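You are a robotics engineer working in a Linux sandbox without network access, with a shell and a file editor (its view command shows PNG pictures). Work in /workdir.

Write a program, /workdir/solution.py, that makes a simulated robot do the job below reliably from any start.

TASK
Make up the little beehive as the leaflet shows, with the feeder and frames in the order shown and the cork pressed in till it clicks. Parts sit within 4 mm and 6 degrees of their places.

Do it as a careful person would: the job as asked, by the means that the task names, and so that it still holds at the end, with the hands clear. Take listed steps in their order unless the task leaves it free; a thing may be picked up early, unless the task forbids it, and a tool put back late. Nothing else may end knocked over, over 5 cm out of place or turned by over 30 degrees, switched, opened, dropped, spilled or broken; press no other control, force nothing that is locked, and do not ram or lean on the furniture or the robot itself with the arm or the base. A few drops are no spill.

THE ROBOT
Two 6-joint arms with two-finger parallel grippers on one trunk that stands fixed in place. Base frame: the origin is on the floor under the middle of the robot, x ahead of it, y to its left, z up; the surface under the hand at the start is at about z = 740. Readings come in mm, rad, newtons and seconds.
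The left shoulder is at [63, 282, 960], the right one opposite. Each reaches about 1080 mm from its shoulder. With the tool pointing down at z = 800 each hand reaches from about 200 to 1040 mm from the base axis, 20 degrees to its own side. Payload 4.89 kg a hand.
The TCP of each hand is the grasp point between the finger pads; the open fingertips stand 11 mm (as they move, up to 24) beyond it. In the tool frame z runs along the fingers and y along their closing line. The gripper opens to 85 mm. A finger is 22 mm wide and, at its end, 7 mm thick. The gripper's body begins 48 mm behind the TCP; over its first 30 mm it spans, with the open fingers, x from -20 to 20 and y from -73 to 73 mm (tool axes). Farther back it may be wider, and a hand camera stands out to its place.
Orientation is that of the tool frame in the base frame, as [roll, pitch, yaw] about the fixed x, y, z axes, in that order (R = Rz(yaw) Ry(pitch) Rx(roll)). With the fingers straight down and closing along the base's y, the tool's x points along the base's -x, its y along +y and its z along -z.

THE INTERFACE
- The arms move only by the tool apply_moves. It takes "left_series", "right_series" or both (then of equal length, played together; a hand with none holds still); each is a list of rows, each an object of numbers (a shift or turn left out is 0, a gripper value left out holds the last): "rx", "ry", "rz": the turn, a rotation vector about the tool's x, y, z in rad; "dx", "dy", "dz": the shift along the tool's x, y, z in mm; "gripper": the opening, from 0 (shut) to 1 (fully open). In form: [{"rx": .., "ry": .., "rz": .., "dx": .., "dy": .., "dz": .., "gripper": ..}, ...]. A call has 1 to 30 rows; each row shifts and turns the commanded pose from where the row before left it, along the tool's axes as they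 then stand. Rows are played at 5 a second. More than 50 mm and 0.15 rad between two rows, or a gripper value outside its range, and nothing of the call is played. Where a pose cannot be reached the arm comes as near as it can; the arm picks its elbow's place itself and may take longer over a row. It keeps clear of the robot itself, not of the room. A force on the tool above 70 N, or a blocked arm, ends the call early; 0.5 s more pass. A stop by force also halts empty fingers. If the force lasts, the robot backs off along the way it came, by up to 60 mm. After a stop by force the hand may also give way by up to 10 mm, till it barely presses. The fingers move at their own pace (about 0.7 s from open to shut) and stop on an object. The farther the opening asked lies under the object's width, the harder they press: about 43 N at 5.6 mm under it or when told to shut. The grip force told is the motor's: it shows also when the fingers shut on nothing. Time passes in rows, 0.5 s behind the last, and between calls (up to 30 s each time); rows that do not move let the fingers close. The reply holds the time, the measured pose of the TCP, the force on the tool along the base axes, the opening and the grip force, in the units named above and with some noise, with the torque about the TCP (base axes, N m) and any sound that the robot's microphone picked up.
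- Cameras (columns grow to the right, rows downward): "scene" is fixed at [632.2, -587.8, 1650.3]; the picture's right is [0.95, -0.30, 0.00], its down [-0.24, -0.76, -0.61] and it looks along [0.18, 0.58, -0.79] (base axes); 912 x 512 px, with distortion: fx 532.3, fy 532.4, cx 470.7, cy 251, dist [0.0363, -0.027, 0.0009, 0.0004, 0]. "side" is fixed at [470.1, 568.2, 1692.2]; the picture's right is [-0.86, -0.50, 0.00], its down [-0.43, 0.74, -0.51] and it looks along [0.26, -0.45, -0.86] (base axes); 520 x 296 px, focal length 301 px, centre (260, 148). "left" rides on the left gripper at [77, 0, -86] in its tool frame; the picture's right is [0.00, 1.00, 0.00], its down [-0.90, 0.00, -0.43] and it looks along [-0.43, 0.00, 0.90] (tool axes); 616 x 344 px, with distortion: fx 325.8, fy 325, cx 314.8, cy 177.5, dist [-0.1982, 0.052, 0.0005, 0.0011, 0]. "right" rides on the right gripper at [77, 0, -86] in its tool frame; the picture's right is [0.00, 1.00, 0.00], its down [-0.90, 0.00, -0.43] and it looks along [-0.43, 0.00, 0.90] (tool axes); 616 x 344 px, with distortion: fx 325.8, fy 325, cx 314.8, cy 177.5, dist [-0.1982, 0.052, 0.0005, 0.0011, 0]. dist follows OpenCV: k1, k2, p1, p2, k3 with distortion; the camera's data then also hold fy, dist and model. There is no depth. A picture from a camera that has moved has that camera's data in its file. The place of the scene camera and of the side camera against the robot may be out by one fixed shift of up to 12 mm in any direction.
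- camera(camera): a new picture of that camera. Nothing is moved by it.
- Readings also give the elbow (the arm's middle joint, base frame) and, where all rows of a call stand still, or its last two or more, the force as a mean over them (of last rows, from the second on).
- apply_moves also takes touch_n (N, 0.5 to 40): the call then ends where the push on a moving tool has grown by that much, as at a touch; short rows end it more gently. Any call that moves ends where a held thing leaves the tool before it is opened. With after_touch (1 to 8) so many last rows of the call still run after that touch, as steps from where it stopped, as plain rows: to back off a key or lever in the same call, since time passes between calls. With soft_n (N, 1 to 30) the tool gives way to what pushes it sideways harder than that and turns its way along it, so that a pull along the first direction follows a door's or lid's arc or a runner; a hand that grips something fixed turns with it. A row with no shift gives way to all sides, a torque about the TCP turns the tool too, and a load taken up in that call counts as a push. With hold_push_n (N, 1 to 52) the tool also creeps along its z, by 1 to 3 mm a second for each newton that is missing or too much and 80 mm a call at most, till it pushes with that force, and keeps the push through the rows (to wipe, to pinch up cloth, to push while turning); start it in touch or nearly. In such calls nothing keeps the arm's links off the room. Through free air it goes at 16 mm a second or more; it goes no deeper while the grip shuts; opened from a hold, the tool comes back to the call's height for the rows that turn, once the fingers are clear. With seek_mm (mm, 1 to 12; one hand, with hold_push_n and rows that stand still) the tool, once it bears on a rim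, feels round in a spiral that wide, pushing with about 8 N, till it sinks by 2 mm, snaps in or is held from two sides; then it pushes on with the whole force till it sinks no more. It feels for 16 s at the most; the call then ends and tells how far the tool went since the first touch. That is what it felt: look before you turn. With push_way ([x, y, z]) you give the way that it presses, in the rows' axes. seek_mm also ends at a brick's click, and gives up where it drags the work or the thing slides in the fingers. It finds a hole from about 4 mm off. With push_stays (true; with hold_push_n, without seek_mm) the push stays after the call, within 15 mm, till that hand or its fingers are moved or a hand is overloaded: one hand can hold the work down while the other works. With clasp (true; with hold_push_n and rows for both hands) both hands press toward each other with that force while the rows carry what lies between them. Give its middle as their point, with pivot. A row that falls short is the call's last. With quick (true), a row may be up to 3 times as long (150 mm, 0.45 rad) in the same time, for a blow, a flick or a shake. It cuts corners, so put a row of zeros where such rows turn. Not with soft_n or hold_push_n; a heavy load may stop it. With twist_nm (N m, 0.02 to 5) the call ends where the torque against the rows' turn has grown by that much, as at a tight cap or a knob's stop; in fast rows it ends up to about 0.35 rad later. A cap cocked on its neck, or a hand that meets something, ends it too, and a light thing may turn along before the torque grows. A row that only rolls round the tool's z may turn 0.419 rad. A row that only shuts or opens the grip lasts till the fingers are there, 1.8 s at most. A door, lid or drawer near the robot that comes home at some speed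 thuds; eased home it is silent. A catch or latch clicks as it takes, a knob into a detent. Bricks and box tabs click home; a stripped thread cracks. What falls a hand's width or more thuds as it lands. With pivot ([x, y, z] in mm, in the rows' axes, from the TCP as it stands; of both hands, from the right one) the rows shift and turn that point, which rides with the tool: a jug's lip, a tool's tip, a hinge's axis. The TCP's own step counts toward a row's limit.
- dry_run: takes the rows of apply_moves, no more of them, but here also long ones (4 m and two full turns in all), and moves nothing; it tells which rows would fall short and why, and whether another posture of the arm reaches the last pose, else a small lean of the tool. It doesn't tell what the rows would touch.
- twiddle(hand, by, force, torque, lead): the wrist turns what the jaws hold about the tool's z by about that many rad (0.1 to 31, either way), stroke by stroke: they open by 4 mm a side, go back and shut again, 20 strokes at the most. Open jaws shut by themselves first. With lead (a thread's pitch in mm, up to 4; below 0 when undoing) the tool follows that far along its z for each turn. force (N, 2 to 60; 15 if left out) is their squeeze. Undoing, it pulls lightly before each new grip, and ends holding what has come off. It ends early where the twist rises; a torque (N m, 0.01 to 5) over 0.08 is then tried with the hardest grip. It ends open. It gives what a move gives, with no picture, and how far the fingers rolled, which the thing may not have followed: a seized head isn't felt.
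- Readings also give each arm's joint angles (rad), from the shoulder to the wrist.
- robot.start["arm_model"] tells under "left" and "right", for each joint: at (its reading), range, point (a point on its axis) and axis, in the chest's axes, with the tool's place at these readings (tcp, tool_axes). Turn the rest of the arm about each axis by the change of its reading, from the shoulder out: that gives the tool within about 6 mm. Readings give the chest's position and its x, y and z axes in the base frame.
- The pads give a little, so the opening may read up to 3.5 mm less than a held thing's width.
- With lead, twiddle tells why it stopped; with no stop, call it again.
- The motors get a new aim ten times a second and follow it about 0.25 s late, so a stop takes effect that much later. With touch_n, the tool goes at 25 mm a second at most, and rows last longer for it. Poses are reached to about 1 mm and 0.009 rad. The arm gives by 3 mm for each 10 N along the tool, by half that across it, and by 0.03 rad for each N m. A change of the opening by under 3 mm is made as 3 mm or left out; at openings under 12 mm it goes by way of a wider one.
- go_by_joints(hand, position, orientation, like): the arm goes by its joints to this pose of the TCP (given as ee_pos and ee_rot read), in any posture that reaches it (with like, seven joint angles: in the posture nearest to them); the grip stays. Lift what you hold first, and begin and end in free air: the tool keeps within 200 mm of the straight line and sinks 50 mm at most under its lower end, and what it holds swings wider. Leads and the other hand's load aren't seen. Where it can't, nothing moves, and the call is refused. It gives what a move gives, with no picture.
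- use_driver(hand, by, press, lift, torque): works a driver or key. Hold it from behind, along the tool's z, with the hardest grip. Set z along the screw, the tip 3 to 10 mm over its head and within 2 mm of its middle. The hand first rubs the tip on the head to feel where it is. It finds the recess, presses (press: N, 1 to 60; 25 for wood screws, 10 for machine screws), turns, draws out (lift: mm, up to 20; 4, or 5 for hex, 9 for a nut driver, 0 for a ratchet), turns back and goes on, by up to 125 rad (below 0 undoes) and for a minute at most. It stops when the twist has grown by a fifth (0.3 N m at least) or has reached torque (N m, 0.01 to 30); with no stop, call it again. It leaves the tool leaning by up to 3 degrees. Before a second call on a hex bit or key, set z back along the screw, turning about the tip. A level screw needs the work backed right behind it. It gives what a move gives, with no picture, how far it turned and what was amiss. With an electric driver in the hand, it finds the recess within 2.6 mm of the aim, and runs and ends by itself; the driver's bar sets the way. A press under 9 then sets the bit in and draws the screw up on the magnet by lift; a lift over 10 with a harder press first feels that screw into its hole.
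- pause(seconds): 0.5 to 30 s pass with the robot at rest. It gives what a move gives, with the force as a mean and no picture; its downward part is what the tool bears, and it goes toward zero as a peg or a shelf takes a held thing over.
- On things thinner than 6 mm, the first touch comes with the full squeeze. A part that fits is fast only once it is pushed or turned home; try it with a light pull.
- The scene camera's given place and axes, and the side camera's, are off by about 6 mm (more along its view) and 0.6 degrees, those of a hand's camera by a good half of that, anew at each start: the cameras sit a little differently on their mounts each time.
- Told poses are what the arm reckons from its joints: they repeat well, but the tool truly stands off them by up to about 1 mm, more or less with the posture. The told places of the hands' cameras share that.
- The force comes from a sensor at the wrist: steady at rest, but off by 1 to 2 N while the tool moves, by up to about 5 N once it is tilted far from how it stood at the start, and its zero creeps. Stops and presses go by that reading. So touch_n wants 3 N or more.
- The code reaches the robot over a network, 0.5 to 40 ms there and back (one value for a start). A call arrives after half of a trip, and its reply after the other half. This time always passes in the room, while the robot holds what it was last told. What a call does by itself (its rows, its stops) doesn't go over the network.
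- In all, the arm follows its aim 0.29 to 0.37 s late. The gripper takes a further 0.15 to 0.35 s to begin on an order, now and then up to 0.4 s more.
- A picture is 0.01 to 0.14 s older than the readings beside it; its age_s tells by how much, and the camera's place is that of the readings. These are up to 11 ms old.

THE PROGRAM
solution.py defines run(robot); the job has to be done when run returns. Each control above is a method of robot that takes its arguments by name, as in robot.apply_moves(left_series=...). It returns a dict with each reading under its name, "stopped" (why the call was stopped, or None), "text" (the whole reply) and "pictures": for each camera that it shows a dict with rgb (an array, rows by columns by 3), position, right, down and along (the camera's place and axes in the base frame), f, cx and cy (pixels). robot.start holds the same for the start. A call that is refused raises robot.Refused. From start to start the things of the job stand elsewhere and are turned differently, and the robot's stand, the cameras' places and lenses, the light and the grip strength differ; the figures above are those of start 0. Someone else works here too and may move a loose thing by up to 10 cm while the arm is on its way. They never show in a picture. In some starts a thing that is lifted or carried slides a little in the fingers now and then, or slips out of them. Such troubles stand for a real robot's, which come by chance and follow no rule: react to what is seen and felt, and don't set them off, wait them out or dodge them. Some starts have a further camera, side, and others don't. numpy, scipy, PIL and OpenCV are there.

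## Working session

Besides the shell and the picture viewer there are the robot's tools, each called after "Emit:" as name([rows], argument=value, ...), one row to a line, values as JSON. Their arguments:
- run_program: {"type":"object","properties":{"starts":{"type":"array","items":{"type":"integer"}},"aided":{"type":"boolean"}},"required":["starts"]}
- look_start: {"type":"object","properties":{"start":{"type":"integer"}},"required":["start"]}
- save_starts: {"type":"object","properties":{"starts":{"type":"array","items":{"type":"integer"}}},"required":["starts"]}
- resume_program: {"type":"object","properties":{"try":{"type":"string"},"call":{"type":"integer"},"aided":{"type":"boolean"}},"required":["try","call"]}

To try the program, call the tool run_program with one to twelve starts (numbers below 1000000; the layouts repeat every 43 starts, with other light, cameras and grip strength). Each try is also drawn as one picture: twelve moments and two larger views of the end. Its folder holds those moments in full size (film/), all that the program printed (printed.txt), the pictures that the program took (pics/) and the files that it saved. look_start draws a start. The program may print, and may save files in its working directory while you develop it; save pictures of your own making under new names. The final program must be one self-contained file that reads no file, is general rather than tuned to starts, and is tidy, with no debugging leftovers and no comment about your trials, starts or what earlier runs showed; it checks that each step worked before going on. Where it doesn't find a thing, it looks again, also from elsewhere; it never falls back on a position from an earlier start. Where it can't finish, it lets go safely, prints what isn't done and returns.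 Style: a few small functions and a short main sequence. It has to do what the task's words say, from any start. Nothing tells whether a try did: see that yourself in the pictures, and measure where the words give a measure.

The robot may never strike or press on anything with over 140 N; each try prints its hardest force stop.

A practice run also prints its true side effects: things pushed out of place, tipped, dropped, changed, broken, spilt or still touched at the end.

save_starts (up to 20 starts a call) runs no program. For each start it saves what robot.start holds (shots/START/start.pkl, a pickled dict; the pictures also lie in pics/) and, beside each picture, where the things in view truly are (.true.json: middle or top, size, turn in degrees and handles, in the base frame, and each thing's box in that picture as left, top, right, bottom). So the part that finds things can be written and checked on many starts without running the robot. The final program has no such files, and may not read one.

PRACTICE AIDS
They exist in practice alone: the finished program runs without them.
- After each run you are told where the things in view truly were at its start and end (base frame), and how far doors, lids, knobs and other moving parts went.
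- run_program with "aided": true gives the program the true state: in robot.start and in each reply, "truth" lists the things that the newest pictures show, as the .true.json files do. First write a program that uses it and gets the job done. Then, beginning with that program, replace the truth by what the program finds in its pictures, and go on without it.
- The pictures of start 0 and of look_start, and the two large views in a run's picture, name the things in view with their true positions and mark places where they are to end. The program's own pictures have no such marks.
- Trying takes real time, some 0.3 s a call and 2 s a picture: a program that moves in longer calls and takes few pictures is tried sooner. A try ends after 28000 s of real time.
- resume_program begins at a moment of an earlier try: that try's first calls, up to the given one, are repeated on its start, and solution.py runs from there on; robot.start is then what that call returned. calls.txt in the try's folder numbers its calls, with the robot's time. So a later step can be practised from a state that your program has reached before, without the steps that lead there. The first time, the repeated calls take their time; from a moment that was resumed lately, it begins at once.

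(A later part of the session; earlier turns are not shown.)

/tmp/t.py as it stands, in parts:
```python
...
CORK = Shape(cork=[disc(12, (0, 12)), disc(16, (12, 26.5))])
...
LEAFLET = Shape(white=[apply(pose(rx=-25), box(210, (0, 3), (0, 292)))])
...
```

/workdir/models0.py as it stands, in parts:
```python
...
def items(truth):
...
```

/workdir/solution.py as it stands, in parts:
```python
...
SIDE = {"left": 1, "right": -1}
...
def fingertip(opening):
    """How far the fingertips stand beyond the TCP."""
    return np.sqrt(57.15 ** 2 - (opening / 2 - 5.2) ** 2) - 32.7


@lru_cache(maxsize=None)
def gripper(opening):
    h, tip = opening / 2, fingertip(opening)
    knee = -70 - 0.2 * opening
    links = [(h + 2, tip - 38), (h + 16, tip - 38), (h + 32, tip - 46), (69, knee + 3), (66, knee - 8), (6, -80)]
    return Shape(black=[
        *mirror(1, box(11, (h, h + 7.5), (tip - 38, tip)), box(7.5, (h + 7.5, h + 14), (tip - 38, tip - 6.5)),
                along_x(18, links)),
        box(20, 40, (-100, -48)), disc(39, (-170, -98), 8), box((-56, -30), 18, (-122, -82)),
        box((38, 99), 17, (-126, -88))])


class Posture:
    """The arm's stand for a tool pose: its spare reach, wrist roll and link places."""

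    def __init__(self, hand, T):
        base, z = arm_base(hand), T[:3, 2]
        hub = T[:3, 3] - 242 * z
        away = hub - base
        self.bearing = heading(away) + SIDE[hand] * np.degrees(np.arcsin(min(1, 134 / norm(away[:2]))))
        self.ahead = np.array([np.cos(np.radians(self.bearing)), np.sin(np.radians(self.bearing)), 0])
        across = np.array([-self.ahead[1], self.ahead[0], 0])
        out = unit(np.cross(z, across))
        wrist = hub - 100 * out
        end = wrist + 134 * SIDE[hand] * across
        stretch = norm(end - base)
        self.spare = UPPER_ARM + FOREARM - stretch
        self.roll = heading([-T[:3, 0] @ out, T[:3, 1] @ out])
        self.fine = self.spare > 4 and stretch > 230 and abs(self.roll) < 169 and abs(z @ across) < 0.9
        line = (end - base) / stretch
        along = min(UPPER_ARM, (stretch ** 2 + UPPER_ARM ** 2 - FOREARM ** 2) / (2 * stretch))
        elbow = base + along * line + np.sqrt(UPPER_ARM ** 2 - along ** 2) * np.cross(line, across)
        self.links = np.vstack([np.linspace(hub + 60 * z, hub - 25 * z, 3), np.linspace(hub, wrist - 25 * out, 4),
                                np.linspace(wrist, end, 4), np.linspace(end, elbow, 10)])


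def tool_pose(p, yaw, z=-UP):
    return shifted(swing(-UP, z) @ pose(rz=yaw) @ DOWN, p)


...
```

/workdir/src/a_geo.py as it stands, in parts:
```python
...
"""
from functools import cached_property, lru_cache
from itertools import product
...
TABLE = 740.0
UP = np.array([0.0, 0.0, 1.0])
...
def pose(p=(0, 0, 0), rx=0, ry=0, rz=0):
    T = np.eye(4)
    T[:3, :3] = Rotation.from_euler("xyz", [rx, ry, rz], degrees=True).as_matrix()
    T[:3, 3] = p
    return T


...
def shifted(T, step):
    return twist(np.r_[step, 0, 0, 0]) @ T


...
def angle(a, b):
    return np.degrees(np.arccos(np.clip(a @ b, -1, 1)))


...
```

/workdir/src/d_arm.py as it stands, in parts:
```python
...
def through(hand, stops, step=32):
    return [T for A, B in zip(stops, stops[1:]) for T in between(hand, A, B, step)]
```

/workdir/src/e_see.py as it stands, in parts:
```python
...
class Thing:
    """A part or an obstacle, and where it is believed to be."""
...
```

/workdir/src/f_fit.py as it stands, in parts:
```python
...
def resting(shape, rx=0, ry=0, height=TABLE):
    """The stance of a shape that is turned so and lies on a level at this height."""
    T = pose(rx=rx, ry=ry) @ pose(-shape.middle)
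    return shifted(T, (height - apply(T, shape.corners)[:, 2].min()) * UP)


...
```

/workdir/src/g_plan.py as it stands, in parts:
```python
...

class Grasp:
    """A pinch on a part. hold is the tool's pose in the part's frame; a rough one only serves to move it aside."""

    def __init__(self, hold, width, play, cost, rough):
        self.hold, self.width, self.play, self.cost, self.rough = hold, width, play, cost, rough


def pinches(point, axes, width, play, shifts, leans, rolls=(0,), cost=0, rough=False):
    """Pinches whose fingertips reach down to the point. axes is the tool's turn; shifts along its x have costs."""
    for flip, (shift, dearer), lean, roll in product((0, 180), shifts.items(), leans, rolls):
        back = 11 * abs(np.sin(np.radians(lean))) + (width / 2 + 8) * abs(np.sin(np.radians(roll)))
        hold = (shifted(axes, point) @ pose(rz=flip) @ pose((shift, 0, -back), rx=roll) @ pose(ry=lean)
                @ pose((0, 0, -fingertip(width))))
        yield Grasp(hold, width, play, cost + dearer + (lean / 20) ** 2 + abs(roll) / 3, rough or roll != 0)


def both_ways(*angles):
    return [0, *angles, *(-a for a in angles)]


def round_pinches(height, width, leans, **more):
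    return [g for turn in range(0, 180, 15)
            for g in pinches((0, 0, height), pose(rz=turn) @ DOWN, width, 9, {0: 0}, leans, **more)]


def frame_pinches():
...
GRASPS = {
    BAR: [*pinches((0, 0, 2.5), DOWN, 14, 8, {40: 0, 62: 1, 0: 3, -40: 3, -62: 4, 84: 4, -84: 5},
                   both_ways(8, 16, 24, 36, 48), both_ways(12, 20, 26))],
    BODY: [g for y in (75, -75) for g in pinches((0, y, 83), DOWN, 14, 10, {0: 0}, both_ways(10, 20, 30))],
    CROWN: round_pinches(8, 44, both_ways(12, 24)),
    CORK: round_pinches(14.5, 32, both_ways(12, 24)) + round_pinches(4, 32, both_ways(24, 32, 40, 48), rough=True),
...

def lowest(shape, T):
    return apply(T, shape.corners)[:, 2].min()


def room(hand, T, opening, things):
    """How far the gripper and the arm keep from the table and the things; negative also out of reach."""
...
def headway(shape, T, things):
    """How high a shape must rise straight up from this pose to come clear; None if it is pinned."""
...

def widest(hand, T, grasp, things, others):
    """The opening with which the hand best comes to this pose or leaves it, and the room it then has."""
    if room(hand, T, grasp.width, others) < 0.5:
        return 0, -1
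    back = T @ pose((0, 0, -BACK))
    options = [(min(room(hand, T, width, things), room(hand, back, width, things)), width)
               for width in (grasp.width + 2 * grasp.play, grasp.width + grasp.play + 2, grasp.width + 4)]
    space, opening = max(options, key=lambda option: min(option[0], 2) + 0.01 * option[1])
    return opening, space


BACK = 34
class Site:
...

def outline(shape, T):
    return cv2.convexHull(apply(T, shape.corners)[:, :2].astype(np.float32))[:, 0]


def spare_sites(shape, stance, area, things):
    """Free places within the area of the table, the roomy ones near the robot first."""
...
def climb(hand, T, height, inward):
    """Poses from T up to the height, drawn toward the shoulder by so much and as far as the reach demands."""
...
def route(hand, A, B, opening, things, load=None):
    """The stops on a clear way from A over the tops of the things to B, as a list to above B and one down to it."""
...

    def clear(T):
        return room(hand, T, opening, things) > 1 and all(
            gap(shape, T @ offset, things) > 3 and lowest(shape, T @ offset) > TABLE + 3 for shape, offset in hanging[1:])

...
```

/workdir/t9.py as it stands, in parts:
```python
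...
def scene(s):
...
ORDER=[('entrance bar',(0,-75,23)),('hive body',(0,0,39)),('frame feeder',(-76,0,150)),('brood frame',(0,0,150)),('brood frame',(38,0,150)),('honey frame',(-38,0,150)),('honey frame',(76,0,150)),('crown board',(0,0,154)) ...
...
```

```bash
cd /workdir
python3 - <<'EOF'
p='/workdir/src/g_plan.py'; s=open(p).read()
a=s.index("class Grasp:"); b=s.index("def both_ways")
s=s[:a]+'''class Grasp:
    """A pinch on a part. hold is the tool's pose in the part's frame; a rough one only serves to move it aside."""

    def __init__(self, hold, width, play, cost, rough):
        self.hold, self.width, self.cost, self.rough = hold, width, cost, rough
        self.openings = width + 2 * play, width + play + 2, width + 4

    def at(self, hold):
        """The same pinch after the part has shifted in the fingers."""
        moved = copy(self)
        moved.hold, moved.openings = hold, list(self.openings)
        return moved


def pinches(point, axes, width, play, shifts, leans, rolls=(0,), cost=0, rough=False):
    """Pinches whose fingertips reach down to the point. axes is the tool's turn; shifts along its x have costs."""
    for flip, (shift, dearer), lean, roll in product((0, 180), shifts.items(), leans, rolls):
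        back = 11 * abs(np.sin(np.radians(lean))) + (width / 2 + 8) * abs(np.sin(np.radians(roll)))
        hold = (shifted(axes, point) @ pose(rz=flip) @ pose((shift, 0, -back), rx=roll) @ pose(ry=lean)
                @ pose((0, 0, -fingertip(width))))
        yield Grasp(hold, width + round(abs(roll) / 6), play, cost + dearer + (lean / 20) ** 2 + abs(roll) / 3,
                    rough or roll != 0)


'''+s[b:]
s=s.replace("def lowest(shape, T):","BACK = pose((0, 0, -34))\n\n\ndef lowest(shape, T):")
a=s.index("def widest"); b=s.index("def outline")
s=s[:a]+'''@lru_cache(maxsize=None)
def openings(shape, grasp):
    """Those openings of a grasp at which the fingers stand clear of the part itself."""
    itself = [Thing("", shape, np.eye(4))]
    return [w for w in grasp.openings if gap(gripper(w), grasp.hold, itself) > 0.8]


class Site:
    """A pose where a part is to be taken or left, among the other things."""

    def __init__(self, shape, T, others):
        self.shape, self.pose, self.others, self.costs = shape, T, others, {}

    @cached_property
    def rise(self):
        return headway(self.shape, self.pose, self.others)

    def opening(self, hand, grasp):
        """The opening with which the hand best comes here or leaves, and the room that it then has."""
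        T = self.pose @ grasp.hold
        widths = openings(self.shape, grasp) if isinstance(grasp.openings, tuple) else grasp.openings
        options = [(w, min(room(hand, U, w, self.others) for U in (T, T @ BACK))) for w in widths]
        return max(options, key=lambda option: min(option[1], 2) + 0.01 * option[0], default=(0, -1))

    def cost(self, hand, grasp):
        """How awkward the grasp is here; infinite if there is no reach or no room for it."""
        if (hand, grasp) not in self.costs:
            T, cost = self.pose @ grasp.hold, np.inf
            if Posture(hand, T).fine and self.rise and room(hand, T, grasp.width, self.others) > 0:
                top, space = shifted(T, self.rise * UP), self.opening(hand, grasp)[1]
                if space > 0 and min(room(hand, U, grasp.width, self.others) for U in (top, (T + top) / 2)) > 1:
                    cost = 4 / (space + 1) + 12 / Posture(hand, top).spare + max(0, abs(Posture(hand, T).roll) - 140) / 15
            self.costs[hand, grasp] = cost
        return self.costs[hand, grasp]


'''+s[b:]
a=s.index("    def clear(T):")
s=s[:a]+'''    def space(T):
        return min([room(hand, T, opening, things)] + [min(gap(shape, T @ offset, things), lowest(shape, T @ offset) - TABLE)
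                                                       for shape, offset in hanging[1:]])

    least = min(4, space(A) - 0.8, space(B) - 0.8)
    for extra, inward in sorted(product((0, 40, 100, 180), (0, 50, 120, 220)), key=sum):
        up, down = (climb(hand, T, T[2, 3] + ceiling + extra - min(lowest(shape, T @ offset) for shape, offset in hanging),
                          inward) for T in (A, B))
        if all(Posture(hand, T).spare > 0 and space(T) > least for T in through(hand, up + down[::-1], 24)):
            return up[1:] + down[-1:], down[-2::-1]
    return None


# ---------------------------------------------------------------- choosing the next move

class Job:
    """One pick and place. targets() gives the sites that would do; a final job ends in the hive."""

    def __init__(self, part, hand, grasp, source, targets, final, cost):
        self.part, self.hand, self.grasp, self.source = part, hand, grasp, source
        self.targets, self.final, self.cost = targets, final, cost


def picks(part, source, rough):
    """The best few ways to take the part at the source, as (cost, hand, grasp)."""
    found = []
    for grasp in sorted(GRASPS[part.shape], key=lambda g: g.cost):
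        if len(found) > 11 and grasp.cost > min(way[0] for way in found):
            break
        for hand in SIDE if rough or not grasp.rough else ():
            cost = grasp.cost + source.cost(hand, grasp) + 3 * part.failed.count((hand, grasp))
            found += [(cost, hand, grasp)] * bool(cost < np.inf)
    return sorted(found, key=lambda way: way[0])


def direct_job(part, source, goals):
    best = None
    for grasp in sorted(GRASPS[part.shape], key=lambda g: g.cost):
        if best and grasp.cost > best.cost - 1:
            break
        for hand in SIDE if not grasp.rough else ():
            cost = grasp.cost + source.cost(hand, grasp) + 3 * part.failed.count((hand, grasp))
            if cost < (best.cost if best else np.inf):
                order = sorted(goals, key=lambda goal: goal.cost(hand, grasp))
                cost += order[0].cost(hand, grasp)
                if cost < (best.cost if best else np.inf):
                    best = Job(part, hand, grasp, source, order.copy, True, cost)
    return best


def aside_job(part, source, area, helps):
    """A job that takes the part to a spare place of which helps() approves; upright if that can be done."""
    ways = picks(part, source, True)[:8]
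    lying = [resting(part.shape, ry=90)] * bool(source.pose[2, 2] < 0.5)
    for stance in [resting(part.shape), *lying] if ways else ():
        sites, helpful = spare_sites(part.shape, stance, area, source.others)[:1200], lru_cache(None)(helps)
        for cost, hand, grasp in ways:
            def targets(hand=hand, grasp=grasp):
                return (site for site in sites if site.cost(hand, grasp) < 3 and helpful(site))
            if next(targets(), None):
                return Job(part, hand, grasp, source, targets, False, cost + 4)
    return None


def next_job(part, goal_poses, things, loose, area):
    """The part's way into the hive, or a move that opens that way: of itself, or of a part that hinders."""
    def site(thing, T, *without):
        return Site(thing.shape, T, [other for other in things if other is not thing and other not in without])

    def easy(spare):
        job = direct_job(part, spare, goals)
        return job and job.cost < 8

    source, goals = site(part, part.pose), [site(part, T) for T in goal_poses]
    job = direct_job(part, source, goals)
    if not job or job.cost > 9:
        job = min(filter(None, [job, aside_job(part, source, area, easy)]), key=lambda j: j.cost, default=None)
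    if job and job.cost < 22:
        return job
    for other in sorted(loose, key=lambda other: norm(other.middle - part.middle))[1:5]:
        freed = site(part, part.pose, other)
        for cost, hand, grasp in picks(part, freed, True)[:1]:
            def away(spare):
                return Site(part.shape, part.pose, freed.others + [Thing("", other.shape, spare.pose)]).cost(hand, grasp) < cost + 1
            clearing = cost < 16 and aside_job(other, site(other, other.pose), area, away)
            if clearing:
                return clearing
    return job
'''
open(p,'w').write(s)
p='/workdir/src/a_geo.py'; s=open(p).read()
s=s.replace("from functools import","from copy import copy\nfrom functools import")
open(p,'w').write(s)
EOF
cat > t11.py <<'EOF'
from t9 import *
def desc(j):
    T=j.source.pose@j.grasp.hold
    return f"{j.part.name.split()[-1]}:{j.hand[0]}{j.cost:.0f}/l{angle(T[:3,2],-UP):.0f}{'R' if j.grasp.rough else ''}"
for s in list(map(int,sys.argv[1:])) or range(43):
    t0=time.time(); th=scene(s); fl=[t for t in th if t.name=='hive floor'][0]; o=[]
    for t in th: t.failed=[]
    loose=[t for t in th if t.shape in GRASPS]
    area=cv2.convexHull(np.vstack([outline(t.shape,t.pose) for t in th if t.shape is not LEAFLET]))[:,0]
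    for n,p in ORDER:
        part=[t for t in loose if t.name==n][0]
        goals=[fl.pose@pose(p,rz=a) for a in range(0,360,30 if part.shape is CORK else 180)]
        for k in range(5):
            j=next_job(part,goals,th,loose,area)
            if not j: o.append('FAIL:'+n); break
            t=next(iter(j.targets())); h,g=j.hand,j.grasp; j.part.hold=g.hold
            r1=route(h,tool_pose((380,540*SIDE[h],1120),0),j.source.pose@g.hold@BACK,j.source.opening(h,g)[0],th)
            r2=route(h,shifted(j.source.pose@g.hold,j.source.rise*UP),shifted(t.pose@g.hold,t.rise*UP),g.width,j.source.others,j.part)
            j.part.pose=t.pose
            r3=route(h,t.pose@g.hold@BACK,tool_pose((380,540*SIDE[h],1120),0),t.opening(h,g)[0],th)
            if j.cost>4.5 or not j.final or not(r1 and r2 and r3): o.append(desc(j)+('' if j.final else f'>{t.pose[:3,3].round()}')+''.join(f' NOROUTE{i}' for i,r in enumerate((r1,r2,r3)) if not r))
            if j.final: break
        part.pose=goals[0]; loose.remove(part)
    print(s,f'{time.time()-t0:.0f}s',' '.join(o),flush=True)
EOF
(timeout 560 python3 t11.py $(seq 0 21) > o1.txt 2>&1 &) ; timeout 560 python3 t11.py $(seq 22 42) > o2.txt 2>&1; sleep 15; cat o1.txt o2.txt | grep -v 's $'
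```

```text
0 8s bar:l17/l30R>[652.   5. 740.] FAIL:cork stopper
1 7s feeder:l4/l0>[ 589. -183.  834.]
22 9s feeder:l14/l16R>[638. 141. 834.]
23 8s feeder:r5/l1R>[526. 103. 834.]
27 6s bar:l6/l36 feeder:l16/l42R>[697. 180. 834.]
29 4s feeder:l6/l30 NOROUTE1
30 3s bar:l6/l36
35 9s feeder:l5/l12R>[577. 340. 834.]
36 7s feeder:l6/l2R>[593. 183. 834.]
37 16s bar:r6/l24 stopper:l9/l32R>[641. 180. 740.] NOROUTE1
38 13s FAIL:entrance bar FAIL:frame feeder
41 5s feeder:l12/l16R>[616.  11. 834.] stopper:r6/l24
```

```bash
cd /workdir; ps aux | grep python | head; ls -la . src; wc -l src/*.py
```

```text
agent     3814  0.0  0.0   4320  2688 ?        S    06:50   0:00 grep python
.:
total 3172
drwxr-xr-x  7 agent agent    4096 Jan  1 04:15 .
drwxr-xr-x 22 root  root     4096 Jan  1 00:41 ..
-rw-r--r--  1 agent agent    2238 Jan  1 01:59 base0.py
-rw-r--r--  1 agent agent    3585 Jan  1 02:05 base1.py
-rw-r--r--  1 agent agent     293 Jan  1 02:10 cal006.pkl
-rw-r--r--  1 agent agent   15208 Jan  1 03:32 cal9.pkl
-rw-r--r--  1 agent agent    2120 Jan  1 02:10 calib0.py
-rw-r--r--  1 agent agent 3037180 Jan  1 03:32 col9.pkl
-rw-r--r--  1 agent agent    1944 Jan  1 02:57 collect_tail.py
-rw-r--r--  1 agent agent    4143 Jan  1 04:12 dev.py
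-rw-r--r--  1 agent agent    2368 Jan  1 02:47 fit0.pkl
-rw-r--r--  1 agent agent    3514 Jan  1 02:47 fit0.py
-rw-r--r--  1 agent agent    5647 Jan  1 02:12 geo.py
-rw-r--r--  1 agent agent    1646 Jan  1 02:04 kin0.py
-rw-r--r--  1 agent agent    7088 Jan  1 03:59 leaf.pkl
-rw-r--r--  1 agent agent    1286 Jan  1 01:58 lib0.py
-rw-r--r--  1 agent agent    2411 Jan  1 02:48 models0.py
-rw-r--r--  1 agent agent     941 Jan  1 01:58 mont.py
-rw-r--r--  1 agent agent     413 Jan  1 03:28 mv.py
-rw-r--r--  1 agent agent     561 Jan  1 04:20 o1.txt
-rw-r--r--  1 agent agent     484 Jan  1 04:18 o2.txt
-rw-r--r--  1 agent agent     481 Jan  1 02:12 ov0.py
-rw-r--r--  1 agent agent     554 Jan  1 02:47 ov1.py
-rw-r--r--  1 agent agent     885 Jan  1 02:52 ov2.py
drwxr-xr-x  2 agent agent    4096 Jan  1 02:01 pics
drwxr-xr-x 19 agent agent    4096 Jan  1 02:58 runs
drwxr-xr-x 49 agent agent    4096 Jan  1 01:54 shots
-rw-r--r--  1 agent agent     640 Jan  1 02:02 show.py
-rw-r--r--  1 agent agent   11410 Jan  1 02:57 solution.py
drwxr-xr-x  2 agent agent    4096 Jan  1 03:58 src
drwxr-xr-x  3 agent agent    4096 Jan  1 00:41 start0
-rw-r--r--  1 agent agent     750 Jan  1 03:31 t1.py
-rw-r--r--  1 agent agent    1034 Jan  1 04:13 t10.py
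-rw-r--r--  1 agent agent    1583 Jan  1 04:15 t11.py
-rw-r--r--  1 agent agent    1565 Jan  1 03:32 t2.py
-rw-r--r--  1 agent agent     879 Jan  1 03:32 t3.py
-rw-r--r--  1 agent agent     670 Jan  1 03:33 t4.py
-rw-r--r--  1 agent agent    1143 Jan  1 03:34 t5.py
-rw-r--r--  1 agent agent    2506 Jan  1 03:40 t6.py
-rw-r--r--  1 agent agent     868 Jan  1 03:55 t7.py
-rw-r--r--  1 agent agent     664 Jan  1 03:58 t8.py
-rw-r--r--  1 agent agent    3071 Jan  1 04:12 t9.py
-rw-r--r--  1 agent agent     844 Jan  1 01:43 truth.py

src:
total 56
drwxr-xr-x 2 agent agent  4096 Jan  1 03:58 .
drwxr-xr-x 7 agent agent  4096 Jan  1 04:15 ..
-rw-r--r-- 1 agent agent  6897 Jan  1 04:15 a_geo.py
-rw-r--r-- 1 agent agent  2442 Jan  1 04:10 b_parts.py
-rw-r--r-- 1 agent agent  3323 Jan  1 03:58 d_arm.py
-rw-r--r-- 1 agent agent  7049 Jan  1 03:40 e_see.py
-rw-r--r-- 1 agent agent  8133 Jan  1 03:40 f_fit.py
-rw-r--r-- 1 agent agent 12502 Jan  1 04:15 g_plan.py
  179 src/a_geo.py
   44 src/b_parts.py
   80 src/d_arm.py
  152 src/e_see.py
  157 src/f_fit.py
  253 src/g_plan.py
  865 total
```

```bash
cd /workdir; cat src/a_geo.py src/b_parts.py src/d_arm.py
```

```text
"""Builds the little beehive of the leaflet, part by part, guided by the two hand cameras.

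Every part is a small solid model. It is found by matching that model's edges and colours in
the pictures, taken by a grasp that is checked for reach and room, looked at in the hand, set
down by touch and then checked in its place. Lengths are in mm, angles in degrees, and poses
are 4 x 4 matrices in the base frame.
"""
from copy import copy
from functools import cached_property, lru_cache
from itertools import product

import cv2
import numpy as np
from numpy.linalg import inv, norm
from scipy.spatial import ConvexHull
from scipy.spatial.transform import Rotation

TABLE = 740.0
UP = np.array([0.0, 0.0, 1.0])


# ---------------------------------------------------------------- poses and solids

def pose(p=(0, 0, 0), rx=0, ry=0, rz=0):
    T = np.eye(4)
    T[:3, :3] = Rotation.from_euler("xyz", [rx, ry, rz], degrees=True).as_matrix()
    T[:3, 3] = p
    return T


def twist(x):
    """The pose of a shift and a rotation vector (rad)."""
    T = np.eye(4)
    T[:3, :3] = cv2.Rodrigues(np.array(x[3:], float))[0]
    T[:3, 3] = x[:3]
    return T


def untwist(T):
    return np.r_[T[:3, 3], Rotation.from_matrix(T[:3, :3]).as_rotvec()]


def apply(T, points):
    return np.asarray(points, float) @ T[:3, :3].T + T[:3, 3]


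def shifted(T, step):
    return twist(np.r_[step, 0, 0, 0]) @ T


def unit(v):
    return v / (norm(v, axis=-1, keepdims=True) + 1e-12)


def angle(a, b):
    return np.degrees(np.arccos(np.clip(a @ b, -1, 1)))


def heading(v):
    return np.degrees(np.arctan2(v[1], v[0]))


def swing(a, b):
    """The least turn that takes the direction a to b."""
    return twist(np.r_[0, 0, 0, unit(np.cross(a, b)) * np.radians(angle(a, b))])


def span(s):
    return (-s, s) if np.isscalar(s) else s


def box(x, y, z):
    return np.array(list(product(span(x), span(y), span(z))), float)


def disc(radius, z, sides=24):
    turns = np.linspace(0, 2 * np.pi, sides, endpoint=False)
    return np.array([(radius * np.cos(a), radius * np.sin(a), h) for a in turns for h in z])


def ring(inner, outer, z):
    rims = [disc(radius, z).reshape(24, 2, 3) for radius in (inner, outer)]
    return [np.vstack([*rims[0][[k - 2, k]], *rims[1][[k - 2, k - 1, k]]]) for k in range(0, 24, 2)]


def along_x(x, outline):
    return np.array([(end, y, z) for end in span(x) for y, z in outline], float)


def along_y(y, outline):
    return along_x(y, outline)[:, [1, 0, 2]]


def mirror(axis, *solids):
    return [*solids, *(s * np.where(np.arange(3) == axis, -1, 1) for s in solids)]


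def hull_edges(corners, hull):
    """Points along a convex solid's edges, each with its direction and its two face normals."""
    for i, neighbours in enumerate(hull.neighbors):
        for j in neighbours[neighbours > i]:
            n, m = hull.equations[[i, j], :3]
            if n @ m < 0.999:
                a, b = corners[np.intersect1d(hull.simplices[i], hull.simplices[j])]
                count = int(norm(b - a) / 4) + 1
                for t in (np.arange(count) + 0.5) / count:
                    yield a + (b - a) * t, unit(b - a), n, m


def hull_skin(corners, hull):
    """Points spread over a convex solid's faces, each with its normal."""
    for (a, b, c), plane in zip(corners[hull.simplices], hull.equations):
        for k in range(int(norm(np.cross(b - a, c - a)) / 130) + 1):
            s, t = (0.33 + 0.7549 * k) % 1, (0.33 + 0.5698 * k) % 1
            s, t = (s, t) if s + t < 1 else (1 - s, 1 - t)
            yield a + s * (b - a) + t * (c - a), plane[:3]


class Shape:
    """A union of convex solids, given as lists of corner arrays under their colours."""

    def __init__(self, **solids):
        self.solids = solids
        planes, edges, skin, colours = [], [], [], []
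        for colour, group in solids.items():
            for corners in group:
                hull = ConvexHull(corners)
                planes.append(np.unique(hull.equations.round(4), axis=0))
                edges += hull_edges(corners, hull)
                skin += hull_skin(corners, hull)
                colours += [colour] * (len(skin) - len(colours))
        self.first = np.cumsum([0] + [len(p) for p in planes[:-1]])
        self.planes = np.vstack(planes)
        edges, skin = np.array(edges), np.array(skin)
        p, _, n, m = edges.transpose(1, 0, 2)
        outer = np.ones(len(edges), bool)
        for a, b in ((n, m), (m, n)):
            past = unit(b - a * np.sum(a * b, 1, keepdims=True))
            outer &= (self.distance(p + 0.4 * a) > 0.2) & (self.distance(p + 0.4 * past - 0.1 * a) > 0)
        bare = self.distance(skin[:, 0] + 0.4 * skin[:, 1]) > 0.2
        self.edges, self.skin, self.colours = edges[outer], skin[bare], np.array(colours)[bare]
        self.points = np.vstack([self.edges[:, 0], self.skin[::3, 0]])
        self.corners = np.vstack([c for group in solids.values() for c in group])
        self.low, self.high = self.corners.min(0), self.corners.max(0)
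        self.middle = (self.low + self.high) / 2
        self.radius = norm(self.corners - self.middle, axis=1).max()

    def distance(self, points):
        """How far at least each point lies outside the shape; negative inside."""
        heights = self.planes[:, :3] @ points.T + self.planes[:, 3:]
        return np.maximum.reduceat(heights, self.first).min(0)

    def nearest(self, points, most):
        """The least distance of the points, if it is under the given one."""
        points = points[(np.maximum(self.low - points, points - self.high) < max(most, 0)).all(1)]
        return self.distance(points).min(initial=most)

    def hides(self, eye, points):
        """Which of the points the shape hides from the eye."""
        rates = self.planes[:, :3] @ (points - eye).T
        hits = -(self.planes[:, :3] @ eye + self.planes[:, 3])[:, None] / np.where(rates == 0, 1e-9, rates)
        enter = np.maximum.reduceat(np.where(rates < 0, hits, 0), self.first)
        leave = np.minimum.reduceat(np.where(rates >= 0, hits, 9), self.first)
        mm = 1 / norm(points - eye, axis=1)
        return ((enter < leave - 0.3 * mm) & (enter < 1 - mm)).any(0)

    def seen_edges(self, eye):
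        p, _, n, m = self.edges.transpose(1, 0, 2)
        a, b = np.sum(n * (eye - p), 1) > 0, np.sum(m * (eye - p), 1) > 0
        edges = self.edges[(a != b) | (a & b & (np.sum(n * m, 1) < 0.8))]
        return edges[~self.hides(eye, edges[:, 0])]

    def seen_skin(self, eye, up):
        """The points of the upper faces that the eye sees, and their colours."""
        points, normals = self.skin.transpose(1, 0, 2)
        facing = np.flatnonzero((np.sum(normals * unit(eye - points), 1) > 0.3) & (normals @ up > 0.5))
        facing = facing[::len(facing) // 300 + 1]
        seen = facing[~self.hides(eye, points[facing])]
        return points[seen], self.colours[seen]


# ---------------------------------------------------------------- the parts
# The hive's x runs along its long side and its entrance faces -y. A frame's origin is the
# middle of its top; that of every other part is the middle of its underside.

def guide(d, foot):
    """The outlines of a flared corner guide that stands d from the floor's middle."""
    return ([(d, foot), (d + 2, foot), (d + 2, 42), (d, 42)],
            [(d, 42), (d + 2, 42), (d + 5.8, 52), (d + 4, 52)])


def teeth(pitch, y, foot, half, top):
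    outline = [(-half, foot), (half, foot), (half, foot + 4.5), (half - 3, top), (3 - half, top), (-half, foot + 4.5)]
    return mirror(1, *(along_y(y, outline) + (pitch * k, 0, 0) for k in np.arange(-2.5, 3)))


def frame(colour):
    return Shape(**{colour: [box(10, 74, (-10, 0))], "comb": [box(9, 60, (-96, -10))]})


FLOOR = Shape(
    pine=[box(117, (-122, 82), (13, 23)), box(103, (68, 82), (23, 39)),
          *mirror(0, box((103, 117), 82, (23, 39)), box((91, 103), (-67, -60), (23, 34)),
                  box((101, 117), (-122, 82), (0, 13)))],
    steel=mirror(0, *mirror(1, *(along_y((60, 82), o) for o in guide(118, 15)),
                            *(along_x((104, 118), o) for o in guide(83, 23)))))
BAR = Shape(red=[box(102, 7, (6, 15.5)), *mirror(0, box((25, 102), 7, (0, 6)))])
BODY = Shape(
    green=[*mirror(0, box((103, 117), 82, (0, 115))),
           *mirror(1, box(103, (68, 82), (0, 101)), box(103, (75, 82), (101, 115)))],
    steel=teeth(38, (68, 75), 101, 7.5, 111))
FEEDER = Shape(white=[box(10, 74, (-10, 0)), box(11, 57.5, (-94.5, -26)), *mirror(1, box(10, (53, 57.5), (-26, -10)))])
BROOD, HONEY = frame("brown"), frame("yellow")
CROWN = Shape(pine=[box(117, 82, (0, 6)), *ring(12.6, 22, (6, 23)), *mirror(0, box((105, 117), 82, (6, 20))),
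                    *mirror(1, box(105, (70, 82), (6, 20)))])
CORK = Shape(cork=[disc(12, (0, 12)), disc(16, (12, 26.5))])
ROOF = Shape(
    grey=[*mirror(0, along_x((122, 128), [(-93.5, 0), (93.5, 0), (93.5, 34.5), (0, 64), (-93.5, 34.5)])),
          *mirror(1, box(122, (87.5, 93.5), (0, 34.5)), along_x(134, [(0, 64), (0, 68), (100, 36.5), (100, 32.5)]))],
    green=[box(134, 9, (64, 83))])
HOLDER = Shape(pine=[*mirror(0, box((116, 128), 82, (0, 98))), *mirror(1, box(116, (66, 82), (80, 98))),
                     *teeth(44, (65, 76), 98, 10.2, 106.5)])
LEAFLET = Shape(white=[along_x(210, [(0, 0), (188, 264), (193, 260), (193, 0)])])


# ---------------------------------------------------------------- the arms

SIDE = {"left": 1, "right": -1}
DOWN = pose(ry=180)
CAMERA = np.array([77.0, 0.0, -86.0])
UPPER_ARM, FOREARM = 425.0, 392.0


def arm_base(hand):
    return np.array([60.0, 420.0 * SIDE[hand], 960.0])


def fingertip(opening):
    """How far the fingertips stand beyond the TCP."""
    return np.sqrt(57.15 ** 2 - (opening / 2 - 5.2) ** 2) - 32.7


@lru_cache(maxsize=None)
def gripper(opening):
    h, tip = opening / 2, fingertip(opening)
    knee = -70 - 0.2 * opening
    links = [(h + 2, tip - 38), (h + 16, tip - 38), (h + 32, tip - 46), (69, knee + 3), (66, knee - 8), (6, -80)]
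    return Shape(black=[
        *mirror(1, box(11, (h, h + 7.5), (tip - 38, tip)), box(7.5, (h + 7.5, h + 14), (tip - 38, tip - 6.5)),
                along_x(18, links)),
        box(20, 40, (-100, -48)), disc(39, (-170, -98), 8), box((-56, -30), 18, (-122, -82)),
        box((38, 99), 17, (-126, -88))])


class Posture:
    """The arm's stand for a tool pose: its spare reach, wrist roll and link places."""

    def __init__(self, hand, T):
        base, z = arm_base(hand), T[:3, 2]
        hub = T[:3, 3] - 242 * z
        away = hub - base
        self.bearing = heading(away) + SIDE[hand] * np.degrees(np.arcsin(min(1, 134 / norm(away[:2]))))
        self.ahead = np.array([np.cos(np.radians(self.bearing)), np.sin(np.radians(self.bearing)), 0])
        across = np.array([-self.ahead[1], self.ahead[0], 0])
        out = unit(np.cross(z, across))
        wrist = hub - 100 * out
        end = wrist + 134 * SIDE[hand] * across
        stretch = norm(end - base)
        self.spare = UPPER_ARM + FOREARM - stretch
        self.roll = heading([-T[:3, 0] @ out, T[:3, 1] @ out])
        self.fine = self.spare > 4 and stretch > 230 and abs(self.roll) < 169 and abs(z @ across) < 0.9
        line = (end - base) / stretch
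        along = min(UPPER_ARM, (stretch ** 2 + UPPER_ARM ** 2 - FOREARM ** 2) / (2 * stretch))
        elbow = base + along * line + np.sqrt(UPPER_ARM ** 2 - along ** 2) * np.cross(line, across)
        self.links = np.vstack([np.linspace(hub + 60 * z, hub - 25 * z, 3), np.linspace(hub, wrist - 25 * out, 4),
                                np.linspace(wrist, end, 4), np.linspace(end, elbow, 10)])


def tool_pose(p, yaw, z=-UP):
    return shifted(swing(-UP, z) @ pose(rz=yaw) @ DOWN, p)


def tool_yaw(hand, T):
    """The tool's yaw, in the turn that the wrist's roll allows."""
    posture = Posture(hand, T)
    near = posture.bearing - posture.roll
    yaw = heading((inv(swing(-UP, T[:3, 2])) @ T @ DOWN)[:2, 0])
    return near + (yaw - near + 180) % 360 - 180


def between(hand, A, B, step=32):
    """The poses that lead smoothly from A to B, one a row."""
    a, b = tool_yaw(hand, A), tool_yaw(hand, B)
    turn = abs(b - a) + angle(A[:3, 2], B[:3, 2])
    count = int(max(norm(B[:3, 3] - A[:3, 3]) / step, turn / min(5.5, step / 3))) + 1
    shares = np.arange(1, count + 1) / count
    shares -= 0.4 * np.sin(2 * np.pi * shares) / (2 * np.pi)
    return [tool_pose((1 - t) * A[:3, 3] + t * B[:3, 3], (1 - t) * a + t * b, unit((1 - t) * A[:3, 2] + t * B[:3, 2]))
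            for t in shares]


def through(hand, stops, step=32):
    return [T for A, B in zip(stops, stops[1:]) for T in between(hand, A, B, step)]
```

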